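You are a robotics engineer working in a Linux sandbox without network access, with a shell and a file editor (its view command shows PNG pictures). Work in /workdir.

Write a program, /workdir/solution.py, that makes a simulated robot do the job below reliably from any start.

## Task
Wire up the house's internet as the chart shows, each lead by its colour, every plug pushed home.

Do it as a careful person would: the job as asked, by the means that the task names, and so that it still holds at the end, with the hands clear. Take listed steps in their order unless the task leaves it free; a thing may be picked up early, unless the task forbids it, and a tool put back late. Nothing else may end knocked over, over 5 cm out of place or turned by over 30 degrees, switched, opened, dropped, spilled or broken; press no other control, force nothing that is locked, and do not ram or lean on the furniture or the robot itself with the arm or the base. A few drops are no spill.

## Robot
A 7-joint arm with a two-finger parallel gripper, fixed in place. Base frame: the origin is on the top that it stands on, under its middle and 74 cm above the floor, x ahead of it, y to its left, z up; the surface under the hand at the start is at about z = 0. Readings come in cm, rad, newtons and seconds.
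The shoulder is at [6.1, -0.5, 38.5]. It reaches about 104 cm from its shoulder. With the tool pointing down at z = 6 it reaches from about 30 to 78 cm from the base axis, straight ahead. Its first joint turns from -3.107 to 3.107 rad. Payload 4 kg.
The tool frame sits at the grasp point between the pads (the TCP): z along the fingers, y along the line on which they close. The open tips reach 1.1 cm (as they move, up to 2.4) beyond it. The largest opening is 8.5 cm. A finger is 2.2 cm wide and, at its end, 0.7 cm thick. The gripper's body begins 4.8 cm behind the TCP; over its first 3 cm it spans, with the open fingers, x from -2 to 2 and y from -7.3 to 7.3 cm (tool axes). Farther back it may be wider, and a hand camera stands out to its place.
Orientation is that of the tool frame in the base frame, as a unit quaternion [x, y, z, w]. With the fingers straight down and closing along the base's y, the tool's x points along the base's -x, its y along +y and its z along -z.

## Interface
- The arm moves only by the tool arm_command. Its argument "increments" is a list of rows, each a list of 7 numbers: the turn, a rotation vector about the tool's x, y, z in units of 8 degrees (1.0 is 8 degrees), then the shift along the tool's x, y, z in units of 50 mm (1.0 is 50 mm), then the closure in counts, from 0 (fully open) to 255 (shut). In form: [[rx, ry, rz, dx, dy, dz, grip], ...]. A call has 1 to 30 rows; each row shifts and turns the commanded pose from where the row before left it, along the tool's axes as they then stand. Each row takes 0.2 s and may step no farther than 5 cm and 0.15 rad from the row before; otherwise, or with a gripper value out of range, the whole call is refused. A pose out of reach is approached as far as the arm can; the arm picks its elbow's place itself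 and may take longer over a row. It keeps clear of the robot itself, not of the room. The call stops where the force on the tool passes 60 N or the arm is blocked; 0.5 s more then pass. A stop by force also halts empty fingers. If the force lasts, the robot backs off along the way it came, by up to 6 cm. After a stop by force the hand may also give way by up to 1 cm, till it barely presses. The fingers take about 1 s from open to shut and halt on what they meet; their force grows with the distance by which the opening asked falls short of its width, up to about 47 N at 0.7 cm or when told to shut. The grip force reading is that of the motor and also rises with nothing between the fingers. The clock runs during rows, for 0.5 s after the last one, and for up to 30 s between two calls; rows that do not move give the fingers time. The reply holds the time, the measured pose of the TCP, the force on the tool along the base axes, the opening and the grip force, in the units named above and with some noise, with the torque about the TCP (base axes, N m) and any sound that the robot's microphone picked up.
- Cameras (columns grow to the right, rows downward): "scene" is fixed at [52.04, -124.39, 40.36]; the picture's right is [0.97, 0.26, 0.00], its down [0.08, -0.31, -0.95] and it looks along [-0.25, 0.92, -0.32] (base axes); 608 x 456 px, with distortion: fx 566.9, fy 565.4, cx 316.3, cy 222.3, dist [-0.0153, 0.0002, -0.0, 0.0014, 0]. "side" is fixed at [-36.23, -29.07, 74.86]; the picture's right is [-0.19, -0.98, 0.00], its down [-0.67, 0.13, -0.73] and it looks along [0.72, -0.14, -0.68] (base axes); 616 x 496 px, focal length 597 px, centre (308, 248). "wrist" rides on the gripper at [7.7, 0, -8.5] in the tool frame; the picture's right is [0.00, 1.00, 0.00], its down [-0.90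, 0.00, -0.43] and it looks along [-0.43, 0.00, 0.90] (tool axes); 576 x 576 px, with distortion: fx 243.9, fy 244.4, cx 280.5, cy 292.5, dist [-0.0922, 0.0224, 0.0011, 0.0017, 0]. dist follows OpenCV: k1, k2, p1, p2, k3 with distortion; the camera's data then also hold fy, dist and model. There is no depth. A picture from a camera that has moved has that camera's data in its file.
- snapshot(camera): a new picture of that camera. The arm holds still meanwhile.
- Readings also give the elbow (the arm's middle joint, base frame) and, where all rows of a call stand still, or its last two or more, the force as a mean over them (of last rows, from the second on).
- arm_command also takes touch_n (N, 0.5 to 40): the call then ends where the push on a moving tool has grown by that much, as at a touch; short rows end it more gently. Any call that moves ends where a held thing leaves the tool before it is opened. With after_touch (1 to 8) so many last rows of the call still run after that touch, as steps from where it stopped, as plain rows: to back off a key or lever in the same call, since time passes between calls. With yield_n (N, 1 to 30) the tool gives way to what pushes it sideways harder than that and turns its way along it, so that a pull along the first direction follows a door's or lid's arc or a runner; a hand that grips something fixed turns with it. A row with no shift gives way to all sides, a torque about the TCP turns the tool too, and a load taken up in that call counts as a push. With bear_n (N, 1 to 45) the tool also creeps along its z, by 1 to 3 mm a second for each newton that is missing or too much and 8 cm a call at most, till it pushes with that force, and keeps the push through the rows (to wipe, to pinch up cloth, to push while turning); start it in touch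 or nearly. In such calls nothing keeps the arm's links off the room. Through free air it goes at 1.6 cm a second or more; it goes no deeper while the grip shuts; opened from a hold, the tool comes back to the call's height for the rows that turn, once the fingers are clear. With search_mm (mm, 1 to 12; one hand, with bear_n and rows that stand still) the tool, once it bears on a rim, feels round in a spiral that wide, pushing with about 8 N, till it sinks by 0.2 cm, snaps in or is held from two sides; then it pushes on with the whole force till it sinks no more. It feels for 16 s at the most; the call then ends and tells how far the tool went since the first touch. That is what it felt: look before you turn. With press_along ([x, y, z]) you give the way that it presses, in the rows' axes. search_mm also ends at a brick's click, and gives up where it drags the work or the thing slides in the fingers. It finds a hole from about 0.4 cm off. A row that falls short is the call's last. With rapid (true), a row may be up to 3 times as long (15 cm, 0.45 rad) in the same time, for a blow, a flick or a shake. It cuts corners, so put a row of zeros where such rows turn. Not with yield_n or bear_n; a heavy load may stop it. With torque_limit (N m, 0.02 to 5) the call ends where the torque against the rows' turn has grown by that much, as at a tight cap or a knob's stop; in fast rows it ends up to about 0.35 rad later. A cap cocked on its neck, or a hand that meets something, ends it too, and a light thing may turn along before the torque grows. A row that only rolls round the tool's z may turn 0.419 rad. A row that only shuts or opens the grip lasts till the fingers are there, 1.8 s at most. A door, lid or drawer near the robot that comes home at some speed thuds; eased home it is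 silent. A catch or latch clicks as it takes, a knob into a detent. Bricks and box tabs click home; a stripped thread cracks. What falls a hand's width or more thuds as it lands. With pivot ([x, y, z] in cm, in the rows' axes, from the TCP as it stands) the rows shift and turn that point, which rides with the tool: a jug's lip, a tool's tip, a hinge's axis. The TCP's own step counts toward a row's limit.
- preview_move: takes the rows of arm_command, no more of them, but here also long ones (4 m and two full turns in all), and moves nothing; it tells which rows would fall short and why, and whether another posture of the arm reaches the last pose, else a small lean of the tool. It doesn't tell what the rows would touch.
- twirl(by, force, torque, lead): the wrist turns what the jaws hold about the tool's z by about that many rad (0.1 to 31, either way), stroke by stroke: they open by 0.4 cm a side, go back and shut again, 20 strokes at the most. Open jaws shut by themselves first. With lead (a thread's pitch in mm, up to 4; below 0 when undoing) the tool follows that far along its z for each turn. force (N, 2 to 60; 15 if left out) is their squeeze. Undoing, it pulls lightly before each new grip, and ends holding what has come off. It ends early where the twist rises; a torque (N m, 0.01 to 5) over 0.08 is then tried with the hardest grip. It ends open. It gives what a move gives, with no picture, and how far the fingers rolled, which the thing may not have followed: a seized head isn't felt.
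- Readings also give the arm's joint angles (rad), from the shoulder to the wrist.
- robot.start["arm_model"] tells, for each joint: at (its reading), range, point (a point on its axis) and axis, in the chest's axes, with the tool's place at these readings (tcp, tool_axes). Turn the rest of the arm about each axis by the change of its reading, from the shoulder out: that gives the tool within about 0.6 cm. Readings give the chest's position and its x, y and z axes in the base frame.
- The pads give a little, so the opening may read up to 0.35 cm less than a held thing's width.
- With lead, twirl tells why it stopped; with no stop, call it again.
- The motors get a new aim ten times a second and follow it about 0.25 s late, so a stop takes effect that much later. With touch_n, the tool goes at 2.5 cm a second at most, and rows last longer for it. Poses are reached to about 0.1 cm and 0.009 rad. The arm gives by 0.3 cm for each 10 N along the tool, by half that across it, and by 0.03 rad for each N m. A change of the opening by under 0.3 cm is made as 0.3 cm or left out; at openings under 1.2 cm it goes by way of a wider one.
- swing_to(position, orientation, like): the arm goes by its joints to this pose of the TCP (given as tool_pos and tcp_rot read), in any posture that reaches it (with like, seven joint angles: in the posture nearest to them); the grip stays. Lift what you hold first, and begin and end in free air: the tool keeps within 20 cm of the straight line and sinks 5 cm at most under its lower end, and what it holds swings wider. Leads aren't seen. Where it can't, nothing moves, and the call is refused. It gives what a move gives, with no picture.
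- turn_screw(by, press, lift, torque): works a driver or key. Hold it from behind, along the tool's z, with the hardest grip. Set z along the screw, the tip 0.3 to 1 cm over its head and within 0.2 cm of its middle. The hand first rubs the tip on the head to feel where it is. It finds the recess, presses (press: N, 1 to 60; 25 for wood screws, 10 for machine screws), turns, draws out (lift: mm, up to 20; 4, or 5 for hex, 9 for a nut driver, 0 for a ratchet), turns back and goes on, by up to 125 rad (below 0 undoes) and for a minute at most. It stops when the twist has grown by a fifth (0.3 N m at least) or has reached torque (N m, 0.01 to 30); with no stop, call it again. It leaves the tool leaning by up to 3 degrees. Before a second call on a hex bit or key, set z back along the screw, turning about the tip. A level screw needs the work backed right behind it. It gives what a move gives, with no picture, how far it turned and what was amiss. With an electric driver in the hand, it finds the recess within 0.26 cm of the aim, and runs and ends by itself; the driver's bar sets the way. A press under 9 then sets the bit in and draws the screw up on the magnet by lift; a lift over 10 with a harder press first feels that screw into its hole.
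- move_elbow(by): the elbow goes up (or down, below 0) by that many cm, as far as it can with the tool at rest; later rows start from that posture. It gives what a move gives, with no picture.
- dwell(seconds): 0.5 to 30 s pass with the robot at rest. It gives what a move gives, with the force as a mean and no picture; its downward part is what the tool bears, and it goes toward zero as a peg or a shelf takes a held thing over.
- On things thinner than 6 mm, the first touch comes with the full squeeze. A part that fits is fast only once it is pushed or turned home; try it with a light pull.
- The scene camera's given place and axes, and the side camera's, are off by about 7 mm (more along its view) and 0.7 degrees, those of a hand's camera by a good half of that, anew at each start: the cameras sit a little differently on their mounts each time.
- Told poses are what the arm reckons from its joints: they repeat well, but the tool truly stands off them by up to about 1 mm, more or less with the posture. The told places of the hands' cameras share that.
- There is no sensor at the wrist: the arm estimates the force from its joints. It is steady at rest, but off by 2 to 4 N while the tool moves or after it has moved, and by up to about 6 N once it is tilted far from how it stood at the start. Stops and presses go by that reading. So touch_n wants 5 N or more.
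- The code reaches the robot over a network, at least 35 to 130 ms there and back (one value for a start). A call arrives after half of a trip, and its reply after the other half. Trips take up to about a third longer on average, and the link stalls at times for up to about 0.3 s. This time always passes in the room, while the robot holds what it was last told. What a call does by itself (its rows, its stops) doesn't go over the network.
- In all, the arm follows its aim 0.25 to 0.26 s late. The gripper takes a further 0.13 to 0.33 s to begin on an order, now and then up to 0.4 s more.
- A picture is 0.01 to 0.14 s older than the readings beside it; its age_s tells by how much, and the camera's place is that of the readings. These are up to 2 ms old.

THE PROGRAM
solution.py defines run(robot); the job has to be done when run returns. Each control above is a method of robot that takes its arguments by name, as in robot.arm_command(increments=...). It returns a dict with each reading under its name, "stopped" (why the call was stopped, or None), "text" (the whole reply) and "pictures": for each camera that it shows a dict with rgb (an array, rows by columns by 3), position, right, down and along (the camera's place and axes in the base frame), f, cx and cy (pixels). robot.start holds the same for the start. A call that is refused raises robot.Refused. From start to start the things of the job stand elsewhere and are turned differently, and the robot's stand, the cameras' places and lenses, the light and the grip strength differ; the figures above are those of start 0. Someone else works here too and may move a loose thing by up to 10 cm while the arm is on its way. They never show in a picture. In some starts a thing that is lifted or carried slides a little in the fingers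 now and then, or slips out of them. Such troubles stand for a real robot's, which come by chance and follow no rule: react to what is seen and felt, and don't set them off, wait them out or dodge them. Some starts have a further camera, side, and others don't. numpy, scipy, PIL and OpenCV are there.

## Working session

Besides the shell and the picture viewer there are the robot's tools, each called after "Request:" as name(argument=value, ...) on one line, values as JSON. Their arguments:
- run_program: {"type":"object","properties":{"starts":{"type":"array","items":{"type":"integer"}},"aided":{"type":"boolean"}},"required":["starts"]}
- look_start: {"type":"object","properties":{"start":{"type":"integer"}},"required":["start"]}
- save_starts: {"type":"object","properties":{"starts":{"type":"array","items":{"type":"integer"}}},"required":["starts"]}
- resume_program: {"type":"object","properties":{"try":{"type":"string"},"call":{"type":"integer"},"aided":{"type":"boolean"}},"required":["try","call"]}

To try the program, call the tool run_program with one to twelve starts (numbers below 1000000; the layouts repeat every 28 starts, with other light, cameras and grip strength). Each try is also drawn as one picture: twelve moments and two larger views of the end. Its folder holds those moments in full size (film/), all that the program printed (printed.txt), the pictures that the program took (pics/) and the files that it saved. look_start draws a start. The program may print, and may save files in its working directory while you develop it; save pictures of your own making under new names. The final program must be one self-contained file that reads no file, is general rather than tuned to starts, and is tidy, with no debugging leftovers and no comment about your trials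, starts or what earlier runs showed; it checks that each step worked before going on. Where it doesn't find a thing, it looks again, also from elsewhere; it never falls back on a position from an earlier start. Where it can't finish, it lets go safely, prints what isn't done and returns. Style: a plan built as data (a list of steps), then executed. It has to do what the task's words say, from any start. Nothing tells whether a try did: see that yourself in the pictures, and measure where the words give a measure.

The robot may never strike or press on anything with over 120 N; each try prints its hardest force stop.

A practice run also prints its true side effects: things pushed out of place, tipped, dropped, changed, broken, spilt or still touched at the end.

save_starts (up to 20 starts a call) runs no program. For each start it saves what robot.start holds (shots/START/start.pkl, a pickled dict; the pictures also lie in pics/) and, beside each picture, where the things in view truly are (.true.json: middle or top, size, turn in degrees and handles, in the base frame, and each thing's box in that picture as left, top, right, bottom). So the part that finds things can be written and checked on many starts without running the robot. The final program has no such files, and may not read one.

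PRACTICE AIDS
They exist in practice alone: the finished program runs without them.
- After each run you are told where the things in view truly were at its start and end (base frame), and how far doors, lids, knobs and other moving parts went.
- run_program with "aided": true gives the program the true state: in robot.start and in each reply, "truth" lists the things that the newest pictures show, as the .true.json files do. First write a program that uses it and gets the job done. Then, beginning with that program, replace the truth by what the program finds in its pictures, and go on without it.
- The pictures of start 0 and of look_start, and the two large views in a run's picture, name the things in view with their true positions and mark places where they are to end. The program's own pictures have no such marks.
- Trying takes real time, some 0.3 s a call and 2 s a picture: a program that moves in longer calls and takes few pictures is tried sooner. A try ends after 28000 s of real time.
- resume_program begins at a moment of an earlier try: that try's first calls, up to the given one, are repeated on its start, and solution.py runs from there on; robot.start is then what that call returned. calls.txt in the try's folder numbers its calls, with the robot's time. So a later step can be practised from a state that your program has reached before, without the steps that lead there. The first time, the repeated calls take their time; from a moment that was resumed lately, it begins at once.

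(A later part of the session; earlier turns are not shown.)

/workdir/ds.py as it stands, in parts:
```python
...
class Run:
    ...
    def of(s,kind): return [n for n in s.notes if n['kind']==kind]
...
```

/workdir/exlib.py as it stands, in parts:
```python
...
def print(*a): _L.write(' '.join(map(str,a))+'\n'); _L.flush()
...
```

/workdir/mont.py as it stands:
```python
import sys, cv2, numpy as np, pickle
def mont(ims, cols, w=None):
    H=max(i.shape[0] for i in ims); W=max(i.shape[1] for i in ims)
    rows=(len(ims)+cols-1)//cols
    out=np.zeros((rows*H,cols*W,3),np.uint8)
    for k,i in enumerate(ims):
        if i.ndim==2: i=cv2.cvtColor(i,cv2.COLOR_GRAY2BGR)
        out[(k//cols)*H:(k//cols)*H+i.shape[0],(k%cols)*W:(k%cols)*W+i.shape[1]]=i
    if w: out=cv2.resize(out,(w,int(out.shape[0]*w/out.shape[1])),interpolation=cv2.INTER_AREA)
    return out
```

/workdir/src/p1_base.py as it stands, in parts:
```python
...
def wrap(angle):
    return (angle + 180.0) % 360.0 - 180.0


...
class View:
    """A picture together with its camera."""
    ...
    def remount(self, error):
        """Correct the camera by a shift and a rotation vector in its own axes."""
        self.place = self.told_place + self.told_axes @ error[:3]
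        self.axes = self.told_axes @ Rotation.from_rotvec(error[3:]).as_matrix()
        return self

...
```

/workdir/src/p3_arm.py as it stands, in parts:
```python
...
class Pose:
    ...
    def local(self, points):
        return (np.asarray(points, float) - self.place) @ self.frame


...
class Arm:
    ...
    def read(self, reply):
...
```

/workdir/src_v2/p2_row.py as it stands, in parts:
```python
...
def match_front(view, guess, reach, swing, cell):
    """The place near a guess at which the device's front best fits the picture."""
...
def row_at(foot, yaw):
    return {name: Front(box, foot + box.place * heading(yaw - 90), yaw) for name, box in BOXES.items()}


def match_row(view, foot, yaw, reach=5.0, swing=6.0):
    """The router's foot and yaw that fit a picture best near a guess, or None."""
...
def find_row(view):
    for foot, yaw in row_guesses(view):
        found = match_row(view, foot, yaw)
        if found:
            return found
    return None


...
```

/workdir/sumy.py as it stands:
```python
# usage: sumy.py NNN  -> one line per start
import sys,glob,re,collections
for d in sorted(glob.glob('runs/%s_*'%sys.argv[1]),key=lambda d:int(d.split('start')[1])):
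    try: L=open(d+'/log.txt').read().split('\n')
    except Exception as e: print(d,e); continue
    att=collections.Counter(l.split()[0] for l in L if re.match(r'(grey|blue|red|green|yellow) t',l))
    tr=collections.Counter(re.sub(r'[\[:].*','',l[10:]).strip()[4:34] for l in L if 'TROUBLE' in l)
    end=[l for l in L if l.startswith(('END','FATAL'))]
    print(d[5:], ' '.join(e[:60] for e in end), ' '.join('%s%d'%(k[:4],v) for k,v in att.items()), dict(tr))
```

Request:
run_program(starts=[4,5,8,10,14,16,17,18,19,21,22,24], aided=true)

```text
start 4: the program ran to its end; ended at 1047 s after 803 calls; force stops 0; side effects: none; picture: runs/022_start4/film.png
truly, at the start (base frame, cm): yellow lead middle [45.7, -27.8, 0.5]; yellow plug middle [42.6, -15.7, 0.7], turned -2.0 degrees; yellow plug middle [49.3, -15.9, 0.7], turned 1.0 degrees; blue lead middle [61.3, -25.9, 0.4]; blue plug middle [59.2, -13.3, 0.7], turned -10.0 degrees; blue plug middle [67.1, -14.9, 0.7], turned -7.0 degrees; green lead middle [26.7, -27.3, 0.4]; green plug middle [21.1, -16.0, 0.7], turned 8.0 degrees; green plug middle [29.0, -14.9, 0.7], turned 8.0 degrees; red lead middle [69.2, -38.4, 0.1]; red plug middle [66.7, -26.1, 0.7], turned -10.0 degrees; red plug middle [77.3, -27.7, 0.7], turned -22.0 degrees; grey lead middle [48.3, -25.2, 0.4]; grey plug middle [46.3, -11.9, 0.7], turned -9.0 degrees; grey plug middle [55.1, -15.2, 0.7], turned -11.0 degrees; wiring chart middle [37.8, 11.9, 13.3], turned 5.0 degrees
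truly, at the end (base frame, cm): yellow lead middle [30.8, -20.0, 1.8]; yellow plug middle [24.5, -8.3, 3.3], turned 0.0 degrees; yellow plug middle [37.0, -8.3, 3.4], turned -1.0 degrees; blue lead middle [53.5, -18.7, 1.5]; blue plug middle [41.2, -8.3, 3.3], turned 1.0 degrees; blue plug middle [64.5, -8.3, 3.4], turned -1.0 degrees; green lead middle [57.8, -18.3, 2.4]; green plug middle [44.5, -8.3, 3.4], turned 0.0 degrees; green plug middle [71.1, -8.3, 3.4], turned -1.0 degrees; red lead middle [54.6, -19.9, 1.7]; red plug middle [47.8, -8.3, 3.4], turned 0.0 degrees; red plug middle [61.2, -8.3, 3.4], turned 0.0 degrees; grey lead middle [62.9, -16.9, 2.4]; grey plug middle [51.1, -8.3, 3.3], turned 1.0 degrees; grey plug middle [77.7, -8.3, 3.4], turned -2.0 degrees; wiring chart middle [37.8, 11.9, 13.3], turned 5.0 degrees
blue lead: the arm met resistance on its way
blue lead: the plug does not go in
All ten plugs are home.

start 5: the program ran to its end; ended at 1202 s after 971 calls; force stops 0; side effects: none; picture: runs/022_start5/film.png
truly, at the start (base frame, cm): yellow lead middle [26.0, -45.6, 0.5]; yellow plug middle [31.4, -34.2, 0.7], turned -44.0 degrees; yellow plug middle [37.2, -39.8, 0.7], turned -44.0 degrees; blue lead middle [36.7, -57.4, 0.4]; blue plug middle [45.4, -48.2, 0.7], turned -62.0 degrees; blue plug middle [49.1, -55.3, 0.7], turned -62.0 degrees; green lead middle [3.7, -32.1, 0.4]; green plug middle [13.8, -24.7, 0.7], turned -72.0 degrees; green plug middle [16.3, -32.3, 0.7], turned -72.0 degrees; red lead middle [45.5, -69.2, 0.4]; red plug middle [53.6, -59.6, 0.7], turned -59.0 degrees; red plug middle [57.8, -66.4, 0.7], turned -59.0 degrees; grey lead middle [27.1, -48.1, 0.4]; grey plug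 middle [33.5, -37.3, 0.7], turned -49.0 degrees; grey plug middle [38.7, -43.3, 0.7], turned -49.0 degrees; wiring chart middle [62.8, -26.8, 13.3], turned -39.0 degrees
truly, at the end (base frame, cm): yellow lead middle [17.7, -31.6, 1.8]; yellow plug middle [22.1, -19.6, 3.4], turned -45.0 degrees; yellow plug middle [30.9, -28.5, 3.4], turned -45.0 degrees; blue lead middle [34.7, -47.2, 1.6]; blue plug middle [33.9, -31.5, 3.4], turned -45.0 degrees; blue plug middle [50.4, -47.9, 3.4], turned -46.0 degrees; green lead middle [38.6, -50.3, 2.4]; green plug middle [36.2, -33.8, 3.4], turned -45.0 degrees; green plug middle [55.0, -52.6, 3.4], turned -46.0 degrees; red lead middle [36.1, -49.8, 1.7]; red plug middle [38.6, -36.2, 3.4], turned -43.0 degrees; red plug middle [48.1, -45.6, 3.4], turned -45.0 degrees; grey lead middle [43.1, -54.8, 1.8]; grey plug middle [40.9, -38.5, 3.4], turned -44.0 degrees; grey plug middle [59.7, -57.3, 3.4], turned -47.0 degrees; wiring chart middle [62.8, -26.8, 13.3], turned -39.0 degrees
grey lead: the plug does not go in
grey lead: the fingers met something on their way down
grey lead: the fingers met something on their way down
grey lead: the fingers met something on their way down
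grey lead: the fingers met something on their way down
All ten plugs are home.

start 8: the program ran to its end; ended at 758 s after 620 calls; force stops 0; side effects: none; picture: runs/022_start8/film.png
truly, at the start (base frame, cm): yellow lead middle [11.6, -42.0, 0.4]; yellow plug middle [18.0, -31.1, 0.7], turned -48.0 degrees; yellow plug middle [23.3, -37.1, 0.7], turned -49.0 degrees; blue lead middle [19.7, -55.5, 0.4]; blue plug middle [29.0, -45.1, 0.7], turned -60.0 degrees; blue plug middle [32.7, -59.1, 0.7], turned -85.0 degrees; green lead middle [-3.9, -27.4, 0.4]; green plug middle [5.6, -19.2, 0.7], turned -67.0 degrees; green plug middle [8.6, -26.6, 0.7], turned -68.0 degrees; red lead middle [36.7, -74.5, 0.4]; red plug middle [43.2, -63.7, 0.7], turned -50.0 degrees; red plug middle [48.4, -69.8, 0.7], turned -50.0 degrees; grey lead middle [18.5, -51.9, 0.5]; grey plug middle [24.9, -41.3, 0.7], turned -49.0 degrees; grey plug middle [30.3, -47.0, 0.7], turned -50.0 degrees; wiring chart middle [54.0, -22.2, 13.3], turned -51.0 degrees
truly, at the end (base frame, cm): yellow lead middle [11.3, -32.4, 1.8]; yellow plug middle [15.0, -19.6, 3.4], turned -45.0 degrees; yellow plug middle [23.9, -28.5, 3.4], turned -45.0 degrees; blue lead middle [27.6, -47.1, 1.7]; blue plug middle [26.8, -31.5, 3.4], turned -45.0 degrees; blue plug middle [43.3, -47.9, 3.4], turned -46.0 degrees; green lead middle [31.5, -50.3, 2.4]; green plug middle [29.2, -33.8, 3.3], turned -45.0 degrees; green plug middle [48.0, -52.6, 3.4], turned -46.0 degrees; red lead middle [28.1, -49.2, 1.8]; red plug middle [31.5, -36.2, 3.4], turned -44.0 degrees; red plug middle [41.0, -45.6, 3.4], turned -45.0 degrees; grey lead middle [36.1, -54.7, 1.7]; grey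 plug middle [33.8, -38.4, 3.4], turned -44.0 degrees; grey plug middle [52.6, -57.2, 3.4], turned -47.0 degrees; wiring chart middle [54.0, -22.2, 13.3], turned -51.0 degrees
All ten plugs are home.

start 10: the program ran to its end; ended at 1013 s after 827 calls; force stops 0; side effects: none; picture: runs/022_start10/film.png
truly, at the start (base frame, cm): yellow lead middle [18.6, -47.5, 0.5]; yellow plug middle [20.6, -34.7, 0.7], turned -27.0 degrees; yellow plug middle [26.7, -38.8, 0.8], turned -21.0 degrees; blue lead middle [30.2, -65.3, 0.4]; blue plug middle [37.5, -55.0, 0.7], turned -54.0 degrees; blue plug middle [42.2, -61.5, 0.7], turned -54.0 degrees; green lead middle [11.3, -35.5, 0.4]; green plug middle [13.1, -23.1, 0.7], turned -27.0 degrees; green plug middle [20.2, -26.7, 0.7], turned -27.0 degrees; red lead middle [47.4, -75.1, 0.4]; red plug middle [51.4, -63.2, 0.7], turned -37.0 degrees; red plug middle [57.8, -68.0, 0.7], turned -37.0 degrees; grey lead middle [24.2, -55.2, 0.5]; grey plug middle [29.8, -44.8, 0.7], turned -51.0 degrees; grey plug middle [35.3, -48.6, 0.7], turned -41.0 degrees; wiring chart middle [47.7, -23.6, 13.3], turned -47.0 degrees
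truly, at the end (base frame, cm): yellow lead middle [18.7, -37.6, 2.5]; yellow plug middle [18.6, -23.2, 3.4], turned -45.0 degrees; yellow plug middle [27.3, -32.0, 3.4], turned -46.0 degrees; blue lead middle [31.1, -50.6, 1.7]; blue plug middle [30.4, -35.0, 3.4], turned -44.0 degrees; blue plug middle [46.8, -51.5, 3.4], turned -46.0 degrees; green lead middle [35.2, -53.9, 2.0]; green plug middle [32.7, -37.4, 3.3], turned -44.0 degrees; green plug middle [51.5, -56.1, 3.4], turned -46.0 degrees; red lead middle [31.6, -52.7, 1.9]; red plug middle [35.1, -39.7, 3.4], turned -43.0 degrees; red plug middle [44.5, -49.1, 3.4], turned -45.0 degrees; grey lead middle [39.6, -58.3, 1.8]; grey plug middle [37.4, -42.0, 3.4], turned -43.0 degrees; grey plug middle [56.1, -60.8, 3.4], turned -47.0 degrees; wiring chart middle [47.7, -23.6, 13.3], turned -47.0 degrees
blue lead: the arm met resistance on its way
red lead: the plug does not go in
All ten plugs are home.

start 14: the program ran to its end; ended at 1048 s after 815 calls; force stops 0; side effects: none; picture: runs/022_start14/film.png
truly, at the start (base frame, cm): yellow lead middle [19.8, -46.1, 0.6]; yellow plug middle [24.9, -34.6, 0.7], turned -43.0 degrees; yellow plug middle [30.9, -39.9, 0.7], turned -42.0 degrees; blue lead middle [19.3, -58.3, 0.4]; blue plug middle [26.1, -47.6, 0.7], turned -50.0 degrees; blue plug middle [31.1, -53.8, 0.7], turned -51.0 degrees; green lead middle [5.8, -32.2, 0.4]; green plug middle [8.0, -19.8, 0.7], turned -29.0 degrees; green plug middle [15.0, -23.7, 0.7], turned -29.0 degrees; red lead middle [39.0, -68.3, 0.4]; red plug middle [47.0, -58.5, 0.7], turned -58.0 degrees; red plug middle [51.3, -65.3, 0.7], turned -58.0 degrees; grey lead middle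 [22.8, -48.5, 0.5]; grey plug middle [28.3, -37.3, 0.7], turned -44.0 degrees; grey plug middle [34.1, -42.8, 0.7], turned -44.0 degrees; wiring chart middle [45.9, -15.4, 13.3], turned -47.0 degrees
truly, at the end (base frame, cm): yellow lead middle [10.6, -31.6, 1.7]; yellow plug middle [15.0, -19.7, 3.4], turned -44.0 degrees; yellow plug middle [23.8, -28.5, 3.4], turned -46.0 degrees; blue lead middle [27.6, -47.1, 1.6]; blue plug middle [26.8, -31.5, 3.4], turned -45.0 degrees; blue plug middle [43.3, -47.9, 3.4], turned -46.0 degrees; green lead middle [31.6, -50.4, 2.4]; green plug middle [29.2, -33.8, 3.4], turned -45.0 degrees; green plug middle [48.0, -52.6, 3.4], turned -46.0 degrees; red lead middle [27.7, -48.7, 1.8]; red plug middle [31.5, -36.1, 3.4], turned -45.0 degrees; red plug middle [41.0, -45.6, 3.4], turned -46.0 degrees; grey lead middle [36.2, -54.9, 1.8]; grey plug middle [33.9, -38.5, 3.4], turned -44.0 degrees; grey plug middle [52.6, -57.3, 3.4], turned -46.0 degrees; wiring chart middle [45.9, -15.4, 13.3], turned -47.0 degrees
yellow lead: the plug is not where it was seen
yellow lead: the plug is not where it was seen
All ten plugs are home.

start 16: the program ran to its end; ended at 986 s after 825 calls; force stops 1, the hardest at 60 N; side effects: none; picture: runs/022_start16/film.png
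truly, at the start (base frame, cm): yellow lead middle [13.7, -46.6, 0.4]; yellow plug middle [16.7, -34.4, 0.7], turned -33.0 degrees; yellow plug middle [23.5, -38.6, 0.7], turned -32.0 degrees; blue lead middle [24.4, -59.7, 0.5]; blue plug middle [31.6, -48.7, 0.7], turned -50.0 degrees; blue plug middle [35.7, -55.7, 0.7], turned -46.0 degrees; green lead middle [0.4, -46.1, 0.2]; green plug middle [8.5, -36.6, 0.7], turned -59.0 degrees; green plug middle [12.9, -43.5, 0.7], turned -60.0 degrees; red lead middle [32.8, -76.0, 0.3]; red plug middle [35.1, -63.6, 0.7], turned -29.0 degrees; red plug middle [42.1, -67.5, 0.7], turned -29.0 degrees; grey lead middle [22.3, -55.9, 0.4]; grey plug middle [28.6, -45.0, 0.7], turned -49.0 degrees; grey plug middle [33.9, -51.0, 0.7], turned -49.0 degrees
truly, at the end (base frame, cm): yellow lead middle [14.8, -35.9, 1.8]; yellow plug middle [18.6, -23.2, 3.4], turned -45.0 degrees; yellow plug middle [27.4, -32.0, 3.4], turned -45.0 degrees; blue lead middle [31.2, -50.6, 1.8]; blue plug middle [30.3, -35.0, 3.4], turned -46.0 degrees; blue plug middle [46.9, -51.5, 3.4], turned -45.0 degrees; green lead middle [35.3, -54.1, 2.6]; green plug middle [32.7, -37.3, 3.4], turned -45.0 degrees; green plug middle [51.5, -56.1, 3.4], turned -47.0 degrees; red lead middle [31.3, -52.3, 1.8]; red plug middle [35.0, -39.6, 3.4], turned -45.0 degrees; red plug middle [44.6, -49.2, 3.4], turned -45.0 degrees; grey lead middle [39.8, -57.1, 2.5]; grey plug middle [37.4, -42.0, 3.4], turned -44.0 degrees; grey plug middle [56.2, -60.8, 3.4], turned 134.0 degrees; wiring chart middle [50.3, -20.4, 13.3], turned -52.0 degrees
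grey lead: the plug does not go in
blue lead: the arm met resistance on its way
All ten plugs are home.

start 17: the program ran to its end; ended at 776 s after 623 calls; force stops 0; side effects: none; picture: runs/022_start17/film.png
truly, at the start (base frame, cm): yellow lead middle [21.3, -52.0, 0.5]; yellow plug middle [26.6, -40.3, 0.7], turned -42.0 degrees; yellow plug middle [32.4, -46.1, 0.7], turned -44.0 degrees; blue lead middle [35.5, -63.1, 0.4]; blue plug middle [40.8, -51.7, 0.7], turned -44.0 degrees; blue plug middle [46.6, -57.2, 0.7], turned -44.0 degrees; green lead middle [11.3, -29.7, 0.4]; green plug middle [13.8, -17.4, 0.7], turned -30.0 degrees; green plug middle [20.8, -21.4, 0.7], turned -30.0 degrees; red lead middle [38.7, -74.9, 0.3]; red plug middle [43.0, -63.1, 0.7], turned -38.0 degrees; red plug middle [49.3, -68.0, 0.7], turned -39.0 degrees; grey lead middle [29.3, -48.2, 0.4]; grey plug middle [34.3, -36.7, 0.7], turned -42.0 degrees; grey plug middle [40.3, -42.0, 0.7], turned -42.0 degrees; wiring chart middle [58.2, -21.6, 13.3], turned -42.0 degrees
truly, at the end (base frame, cm): yellow lead middle [18.3, -32.4, 1.8]; yellow plug middle [22.1, -19.6, 3.4], turned -45.0 degrees; yellow plug middle [30.9, -28.5, 3.4], turned -45.0 degrees; blue lead middle [34.8, -47.2, 1.7]; blue plug middle [33.9, -31.5, 3.4], turned -45.0 degrees; blue plug middle [50.4, -48.0, 3.4], turned -45.0 degrees; green lead middle [38.7, -50.3, 2.5]; green plug middle [36.2, -33.8, 3.5], turned -45.0 degrees; green plug middle [55.1, -52.6, 3.4], turned -45.0 degrees; red lead middle [35.0, -49.0, 1.8]; red plug middle [38.6, -36.1, 3.4], turned -44.0 degrees; red plug middle [48.1, -45.6, 3.4], turned -46.0 degrees; grey lead middle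 [43.2, -54.8, 1.9]; grey plug middle [40.9, -38.4, 3.4], turned -44.0 degrees; grey plug middle [59.7, -57.3, 3.4], turned -46.0 degrees; wiring chart middle [58.2, -21.6, 13.3], turned -42.0 degrees
All ten plugs are home.

start 18: the program ran to its end; ended at 814 s after 646 calls; force stops 0; side effects: none; picture: runs/022_start18/film.png
truly, at the start (base frame, cm): yellow lead middle [8.5, -42.8, 0.4]; yellow plug middle [14.0, -31.4, 0.7], turned -45.0 degrees; yellow plug middle [19.7, -37.0, 0.7], turned -45.0 degrees; blue lead middle [28.1, -64.0, 0.8]; blue plug middle [34.8, -53.5, 0.7], turned -53.0 degrees; blue plug middle [39.7, -59.8, 0.7], turned -53.0 degrees; green lead middle [-5.5, -34.3, 0.4]; green plug middle [4.5, -26.6, 0.7], turned -71.0 degrees; green plug middle [7.1, -34.2, 0.7], turned -71.0 degrees; red lead middle [23.8, -75.5, 0.3]; red plug middle [32.2, -66.2, 0.7], turned -60.0 degrees; red plug middle [36.1, -73.1, 0.7], turned -61.0 degrees; grey lead middle [10.6, -54.4, 0.4]; grey plug middle [16.4, -43.2, 0.7], turned -46.0 degrees; grey plug middle [21.9, -49.0, 0.7], turned -46.0 degrees; wiring chart middle [49.6, -23.9, 13.3], turned -50.0 degrees
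truly, at the end (base frame, cm): yellow lead middle [11.3, -39.5, 1.8]; yellow plug middle [15.0, -26.7, 3.4], turned -45.0 degrees; yellow plug middle [23.9, -35.5, 3.4], turned -45.0 degrees; blue lead middle [27.8, -54.3, 1.9]; blue plug middle [26.8, -38.5, 3.4], turned -45.0 degrees; blue plug middle [43.3, -55.0, 3.4], turned -45.0 degrees; green lead middle [31.5, -57.4, 2.5]; green plug middle [29.2, -40.9, 3.4], turned -45.0 degrees; green plug middle [47.9, -59.7, 3.4], turned -47.0 degrees; red lead middle [28.0, -56.1, 1.8]; red plug middle [31.5, -43.2, 3.4], turned -45.0 degrees; red plug middle [40.9, -52.7, 3.4], turned -46.0 degrees; grey lead middle [36.1, -61.9, 2.0]; grey plug middle [33.8, -45.5, 3.4], turned -44.0 degrees; grey plug middle [52.6, -64.3, 3.4], turned -46.0 degrees; wiring chart middle [49.6, -23.9, 13.3], turned -50.0 degrees
All ten plugs are home.

start 19: the program ran to its end; ended at 938 s after 749 calls; force stops 0; side effects: none; picture: runs/022_start19/film.png
truly, at the start (base frame, cm): yellow lead middle [7.6, -39.5, 0.5]; yellow plug middle [17.4, -32.6, 0.7], turned -77.0 degrees; yellow plug middle [20.7, -39.4, 0.7], turned -73.0 degrees; blue lead middle [32.9, -64.5, 0.4]; blue plug middle [36.5, -52.4, 0.7], turned -35.0 degrees; blue plug middle [43.0, -57.0, 0.7], turned -35.0 degrees; green lead middle [4.2, -32.0, 0.5]; green plug middle [10.3, -20.8, 0.7], turned -44.0 degrees; green plug middle [13.6, -25.3, 0.7], turned -33.0 degrees; red lead middle [38.6, -74.3, 0.4]; red plug middle [37.2, -61.8, 0.7], turned -11.0 degrees; red plug middle [45.0, -63.4, 0.7], turned -12.0 degrees; grey lead middle [26.9, -53.4, 0.4]; grey plug middle [27.7, -40.8, 0.7], turned -22.0 degrees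; grey plug middle [35.1, -43.9, 0.7], turned -22.0 degrees
truly, at the end (base frame, cm): yellow lead middle [14.2, -35.2, 1.7]; yellow plug middle [18.6, -23.2, 3.4], turned -45.0 degrees; yellow plug middle [27.4, -32.0, 3.4], turned -46.0 degrees; blue lead middle [31.2, -50.7, 1.6]; blue plug middle [30.4, -35.0, 3.4], turned -45.0 degrees; blue plug middle [46.9, -51.5, 3.4], turned -46.0 degrees; green lead middle [35.1, -53.8, 2.4]; green plug middle [32.7, -37.3, 3.4], turned -45.0 degrees; green plug middle [51.5, -56.1, 3.4], turned -46.0 degrees; red lead middle [31.5, -52.6, 1.8]; red plug middle [35.0, -39.7, 3.4], turned -44.0 degrees; red plug middle [44.5, -49.1, 3.4], turned -46.0 degrees; grey lead middle [39.7, -58.4, 1.8]; grey plug middle [37.4, -42.0, 3.4], turned -44.0 degrees; grey plug middle [56.2, -60.8, 3.4], turned -46.0 degrees; wiring chart middle [45.8, -17.1, 13.3], turned -39.0 degrees
yellow lead: the plug does not go in
All ten plugs are home.

start 21: the program ran to its end; ended at 3065 s after 2358 calls; force stops 1, the hardest at 65 N; side effects: none; picture: runs/022_start21/film.png
truly, at the start (base frame, cm): yellow lead middle [39.5, -31.2, 0.4]; yellow plug middle [34.4, -19.7, 0.7], turned 6.0 degrees; yellow plug middle [42.3, -18.9, 0.7], turned 6.0 degrees; blue lead middle [57.7, -38.0, 0.2]; blue plug middle [51.8, -26.8, 0.7], turned 9.0 degrees; blue plug middle [59.7, -25.5, 0.7], turned 9.0 degrees; green lead middle [24.4, -25.2, 0.4]; green plug middle [18.2, -14.3, 0.7], turned 11.0 degrees; green plug middle [26.1, -12.7, 0.7], turned 11.0 degrees; red lead middle [87.4, -25.1, 0.4]; red plug middle [77.5, -17.3, 0.7], turned 33.0 degrees; red plug middle [84.2, -12.9, 0.7], turned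 33.0 degrees; grey lead middle [49.1, -25.0, 0.4]; grey plug middle [46.3, -12.7, 0.7], turned -6.0 degrees; grey plug middle [54.3, -13.6, 0.7], turned -6.0 degrees; wiring chart middle [40.9, 15.7, 13.3], turned 4.0 degrees
truly, at the end (base frame, cm): yellow lead middle [30.8, -19.9, 1.8]; yellow plug middle [24.5, -8.3, 3.4], turned 0.0 degrees; yellow plug middle [37.0, -8.3, 3.4], turned 0.0 degrees; blue lead middle [53.7, -18.1, 2.6]; blue plug middle [49.2, -15.3, 4.5], turned -105.0 degrees; blue plug middle [61.2, -8.3, 3.4], turned -1.0 degrees; green lead middle [55.9, -18.9, 2.0]; green plug middle [44.6, -8.3, 3.4], turned 2.0 degrees; green plug middle [67.8, -8.3, 3.4], turned -2.0 degrees; red lead middle [53.7, -19.4, 1.6]; red plug middle [47.9, -8.3, 3.4], turned 1.0 degrees; red plug middle [55.6, -7.9, 1.2], turned 16.0 degrees; grey lead middle [60.7, -18.3, 2.0]; grey plug middle [51.1, -8.5, 3.3], turned 1.0 degrees; grey plug middle [74.4, -8.3, 3.4], turned -2.0 degrees; wiring chart middle [40.9, 15.7, 13.3], turned 4.0 degrees
blue lead: the arm met resistance on its way
blue lead: the arm met resistance on its way
blue lead: the arm met resistance on its way
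blue lead: the arm met resistance on its way
blue lead: the arm met resistance on its way
blue lead: the arm met resistance on its way
blue lead: the arm met resistance on its way
red lead: the plug has not stayed in its socket
blue lead: there is no free place for the plug
blue lead: the arm met resistance on its way
blue lead: its loose plugs are not to be seen
blue lead: its loose plugs are not to be seen
blue lead: its loose plugs are not to be seen
blue lead: its loose plugs are not to be seen
blue lead: its loose plugs are not to be seen
red lead: the plug has not stayed in its socket
red lead: the plug has not stayed in its socket
red lead: the plug has not stayed in its socket
red lead: the fingers closed on nothing
red lead: the plug has not stayed in its socket
blue lead: its loose plugs are not to be seen
blue lead: its loose plugs are not to be seen
blue lead: its loose plugs are not to be seen
blue lead: its loose plugs are not to be seen
blue lead: its loose plugs are not to be seen
blue lead: its loose plugs are not to be seen
blue lead: its loose plugs are not to be seen
blue lead: its loose plugs are not to be seen
red lead: the plug has not stayed in its socket
red lead: the plug has not stayed in its socket
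red lead: the plug has not stayed in its socket
red lead: the plug has not stayed in its socket
red lead: the plug has not stayed in its socket
red lead: the plug has not stayed in its socket
red lead: the plug has not stayed in its socket
red lead: the plug has not stayed in its socket
Not done: blue lead into router 1; red lead into rooms 101

start 22: the program ran to its end; ended at 779 s after 622 calls; force stops 0; side effects: none; picture: runs/022_start22/film.png
truly, at the start (base frame, cm): yellow lead middle [18.0, -42.0, 0.4]; yellow plug middle [24.7, -31.4, 0.7], turned -51.0 degrees; yellow plug middle [29.8, -37.5, 0.7], turned -51.0 degrees; blue lead middle [20.7, -56.1, 0.4]; blue plug middle [30.7, -48.1, 0.8], turned -68.0 degrees; blue plug middle [32.9, -55.4, 0.7], turned -68.0 degrees; green lead middle [8.4, -46.0, 0.4]; green plug middle [12.6, -34.9, 0.7], turned -43.0 degrees; green plug middle [19.2, -38.5, 0.7], turned -40.0 degrees; red lead middle [43.0, -69.9, 0.4]; red plug middle [48.5, -58.5, 0.7], turned -44.0 degrees; red plug middle [54.2, -64.1, 0.7], turned -44.0 degrees; grey lead middle [28.4, -49.8, 0.4]; grey plug middle [35.4, -39.3, 0.7], turned -52.0 degrees; grey plug middle [40.3, -45.6, 0.7], turned -52.0 degrees; wiring chart middle [63.9, -29.0, 13.3], turned -36.0 degrees
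truly, at the end (base frame, cm): yellow lead middle [18.3, -32.4, 1.8]; yellow plug middle [22.1, -19.6, 3.4], turned -45.0 degrees; yellow plug middle [30.9, -28.5, 3.4], turned -45.0 degrees; blue lead middle [34.8, -47.2, 1.6]; blue plug middle [33.9, -31.5, 3.4], turned -45.0 degrees; blue plug middle [50.4, -47.9, 3.4], turned -46.0 degrees; green lead middle [38.6, -50.3, 2.4]; green plug middle [36.3, -33.8, 3.4], turned -45.0 degrees; green plug middle [55.0, -52.6, 3.4], turned -47.0 degrees; red lead middle [35.2, -49.2, 1.8]; red plug middle [38.6, -36.2, 3.4], turned -43.0 degrees; red plug middle [48.1, -45.6, 3.4], turned -45.0 degrees; grey lead middle [43.2, -54.8, 1.8]; grey plug middle [40.9, -38.4, 3.4], turned -44.0 degrees; grey plug middle [59.7, -57.3, 3.4], turned -46.0 degrees; wiring chart middle [63.9, -29.0, 13.3], turned -36.0 degrees
green lead: the arm met resistance on its way
All ten plugs are home.

start 24: the program ran to its end; ended at 827 s after 670 calls; force stops 0; side effects: none; picture: runs/022_start24/film.png
truly, at the start (base frame, cm): yellow lead middle [17.1, -39.2, 0.4]; yellow plug middle [21.4, -27.3, 0.7], turned -38.0 degrees; yellow plug middle [27.6, -32.3, 0.7], turned -38.0 degrees; blue lead middle [32.3, -52.8, 0.4]; blue plug middle [40.2, -43.0, 0.7], turned -58.0 degrees; blue plug middle [44.5, -49.8, 0.7], turned -58.0 degrees; green lead middle [8.8, -23.8, 0.4]; green plug middle [13.4, -12.1, 0.7], turned -40.0 degrees; green plug middle [19.5, -17.2, 0.7], turned -40.0 degrees; red lead middle [44.6, -58.3, 0.4]; red plug middle [54.2, -50.1, 0.7], turned -68.0 degrees; red plug middle [57.2, -57.5, 0.7], turned -68.0 degrees; grey lead middle [26.4, -44.4, 0.4]; grey plug middle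 [32.3, -33.3, 0.7], turned -46.0 degrees; grey plug middle [37.8, -39.0, 0.7], turned -46.0 degrees; wiring chart middle [49.7, -4.0, 13.3], turned -38.0 degrees
truly, at the end (base frame, cm): yellow lead middle [18.3, -25.3, 1.7]; yellow plug middle [22.1, -12.6, 3.4], turned -45.0 degrees; yellow plug middle [30.9, -21.4, 3.4], turned -45.0 degrees; blue lead middle [34.7, -40.1, 1.7]; blue plug middle [33.9, -24.4, 3.4], turned -43.0 degrees; blue plug middle [50.4, -40.9, 3.4], turned -46.0 degrees; green lead middle [38.5, -43.2, 2.4]; green plug middle [36.2, -26.8, 3.3], turned -45.0 degrees; green plug middle [55.0, -45.5, 3.4], turned -47.0 degrees; red lead middle [35.1, -42.0, 1.8]; red plug middle [38.6, -29.1, 3.4], turned -44.0 degrees; red plug middle [48.1, -38.5, 3.4], turned -46.0 degrees; grey lead middle [43.2, -47.7, 1.8]; grey plug middle [40.9, -31.4, 3.4], turned -44.0 degrees; grey plug middle [59.7, -50.2, 3.4], turned -47.0 degrees
green lead: the fingers met something on their way down
All ten plugs are home.
```

```bash
cd /workdir; python sumy.py 022; python - <<'E'
exec(open('ds.py').read())
for d in sorted(glob.glob('runs/022_*')+glob.glob('runs/016_*')+glob.glob('runs/014_*')):
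    try: r=Run(d)
    except Exception: continue
    print(d[5:],[ (r.site.pose.local(f.foot)[:2].round(2).tolist(),round(wrap(f.yaw-r.site.yaw),2)) for k,f in r.site.fronts.items() if k!='router'], r.of('site')[0]['snap'])
E
```

```text
022_start4 END seated 10 snapped 10 True t 1046.5 snaps 150 yell3 blue5 red3 grey3 gree3 {'arm met resistance on its way': 1, 'plug does not go in': 1}
022_start5 END seated 10 snapped 10 True t 1202.1 snaps 185 yell4 blue3 red4 grey7 gree5 {'plug does not go in': 1, 'fingers met something on their': 4}
022_start8 END seated 10 snapped 10 True t 757.7 snaps 133 yell3 blue3 red4 grey2 gree2 {}
022_start10 END seated 10 snapped 10 True t 1013.3 snaps 150 yell2 blue4 red6 grey2 gree3 {'arm met resistance on its way': 1, 'plug does not go in': 1}
022_start14 END seated 10 snapped 10 True t 1047.6 snaps 173 yell9 blue2 red4 grey3 gree3 {'plug is not where it was seen': 2}
022_start16 END seated 10 snapped 10 True t 985.6 snaps 158 yell2 blue3 red6 grey3 gree4 {'plug does not go in': 1, 'arm met resistance on its way': 1}
022_start17 END seated 10 snapped 10 True t 775.5 snaps 133 yell3 blue3 red4 grey2 gree2 {}
022_start18 END seated 10 snapped 10 True t 813.8 snaps 136 grey3 yell2 red4 blue3 gree3 {}
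022_start19 END seated 10 snapped 10 True t 938.0 snaps 138 yell3 red4 blue3 grey2 gree3 {'plug does not go in': 1}
022_start21 END seated 8 snapped 8 True t 3064.4 snaps 505 yell2 blue26 grey2 red18 gree3 {'arm met resistance on its way': 8, 'e is no free place for the plu': 1, 'loose plugs are not to be seen': 13, 'plug has not stayed in its soc': 11, 'fingers closed on nothing': 1}
022_start22 END seated 10 snapped 10 True t 779.1 snaps 131 yell3 blue2 red3 grey2 gree4 {'arm met resistance on its way': 1}
022_start24 END seated 10 snapped 10 True t 827.0 snaps 138 yell2 blue3 red5 grey2 gree3 {'fingers met something on their': 1}
014_start0 [([-19.45, 0.0], np.float64(-0.01)), ([25.5, -0.01], np.float64(-0.0))] 10
014_start1 [([-19.46, -0.04], np.float64(0.06)), ([25.48, 0.01], np.float64(0.08))] 10
014_start12 [([-19.44, -0.01], np.float64(0.0)), ([25.5, -0.0], np.float64(-0.03))] 10
014_start13 [([-19.45, 0.0], np.float64(-0.0)), ([25.49, 0.0], np.float64(-0.03))] 9
014_start15 [([-19.43, 0.02], np.float64(-0.02)), ([25.47, -0.0], np.float64(0.0))] 10
014_start2 [([-19.43, -0.03], np.float64(0.06)), ([25.53, 0.01], np.float64(-0.08))] 8
014_start20 [([-19.43, -0.01], np.float64(0.02)), ([25.48, 0.0], np.float64(-0.01))] 10
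014_start23 [([-19.46, 0.02], np.float64(-0.02)), ([25.5, 0.0], np.float64(-0.03))] 10
014_start25 [([-19.46, 0.0], np.float64(-0.02)), ([25.53, -0.01], np.float64(-0.1))] 8
014_start3 [([-19.45, -0.02], np.float64(0.04)), ([25.47, 0.02], np.float64(0.06))] 8
014_start7 [([-19.44, -0.01], np.float64(0.01)), ([25.52, -0.0], np.float64(-0.02))] 10
014_start9 [([-19.44, -0.01], np.float64(0.03)), ([25.51, 0.02], np.float64(-0.04))] 9
016_start0 [([-19.44, 0.02], np.float64(-0.07)), ([25.51, -0.03], np.float64(-0.02))] 10
016_start1 [([-19.46, -0.04], np.float64(0.08)), ([25.48, 0.02], np.float64(0.09))] 10
016_start3 [([-19.46, -0.03], np.float64(0.09)), ([25.49, 0.04], np.float64(0.04))] 8
016_start9 [([-19.45, -0.02], np.float64(0.03)), ([25.52, 0.01], np.float64(0.01))] 9
022_start10 [([-19.49, -0.02], np.float64(-0.02)), ([25.49, -0.04], np.float64(-0.0))] 8
022_start14 [([-19.45, 0.02], np.float64(-0.04)), ([25.54, -0.01], np.float64(-0.05))] 10
022_start16 [([-19.44, -0.01], np.float64(0.02)), ([25.5, 0.0], np.float64(-0.0))] 9
022_start17 [([-19.45, -0.03], np.float64(0.02)), ([25.53, -0.01], np.float64(-0.07))] 10
022_start18 [([-19.46, 0.01], np.float64(0.01)), ([25.49, 0.02], np.float64(0.03))] 8
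022_start19 [([-19.43, -0.02], np.float64(0.01)), ([25.5, -0.01], np.float64(0.02))] 10
022_start21 [([-19.45, -0.02], np.float64(0.03)), ([22.22, -0.0], np.float64(-0.04))] 11
022_start22 [([-19.44, -0.01], np.float64(-0.01)), ([25.5, -0.02], np.float64(0.01))] 10
022_start24 [([-19.45, 0.04], np.float64(-0.04)), ([25.54, 0.01], np.float64(-0.08))] 10
022_start4 [([-19.45, 0.01], np.float64(-0.05)), ([25.48, -0.02], np.float64(-0.02))] 10
022_start5 [([-19.46, 0.03], np.float64(-0.0)), ([25.5, 0.03], np.float64(0.02))] 10
022_start8 [([-19.46, -0.02], np.float64(0.07)), ([25.5, 0.03], np.float64(-0.03))] 10
```

```bash
cd /workdir && cat > t_s21.py <<'E'
from ds import *
r=Run('022_start21')
def v0(i):
    return r.view(i).remount(np.zeros(6))
import json
for cam in ('side','scene'):
    f=glob.glob(r.d+'/pics/000_%s.png'%cam)
    if f:
        p=json.load(open(f[0][:-4]+'.json')); p['rgb']=cv2.imread(f[0])[:,:,::-1].copy()
        try: rough=find_row(View(p)); print(cam,rough and (r.site.pose.local(rough[0]).round(2),rough[1]-r.site.yaw))
        except Exception as e: print(e,p.keys())
        if rough: break
for i in range(3): print(i,r.site.pose.local(r.view(i).place).round(1))
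view=v0(0)
fr=[match_front(view,f,8.0,6.0,0.2) for f in row_at(*rough).values()]
for f in fr: print(r.site.pose.local(f.foot).round(2),round(f.yaw-r.site.yaw,1),round(f.match,2))
found=match_row(view,*rough,reach=8.0); print(found and (r.site.pose.local(found[0]).round(2),found[1]-r.site.yaw))
for n,f in row_at(*found).items():
    f=match_front(view,f,1.2,0,0.1); print(r.site.pose.local(f.foot).round(2),round(f.yaw-r.site.yaw,1),round(f.match,2))
cv2.imwrite('tmp/a.png',np.hstack([r.view(i).rgb[:,:,::-1] for i in (0,9)]))
E
python t_s21.py
```

```text
side (array([ 0.7 , -0.02, -0.05]), np.float64(-0.5572726634504761))
0 [  0.3 -27.1  27.6]
1 [ -6.6 -25.8  27.6]
2 [-17.7 -16.   12.6]
[-20.01   0.88  -0.05] -0.6 0.84
[ 0.11  0.99 -0.05] -0.6 0.69
[27.03  1.03 -0.05] -0.6 0.78
NoneTraceback (most recent call last):
  File "/workdir/t_s21.py", line 18, in <module>
    for n,f in row_at(*found).items():
               ~~~~~~^^^^^^^^
TypeError: ds.row_at() argument after * must be an iterable, not NoneType
```

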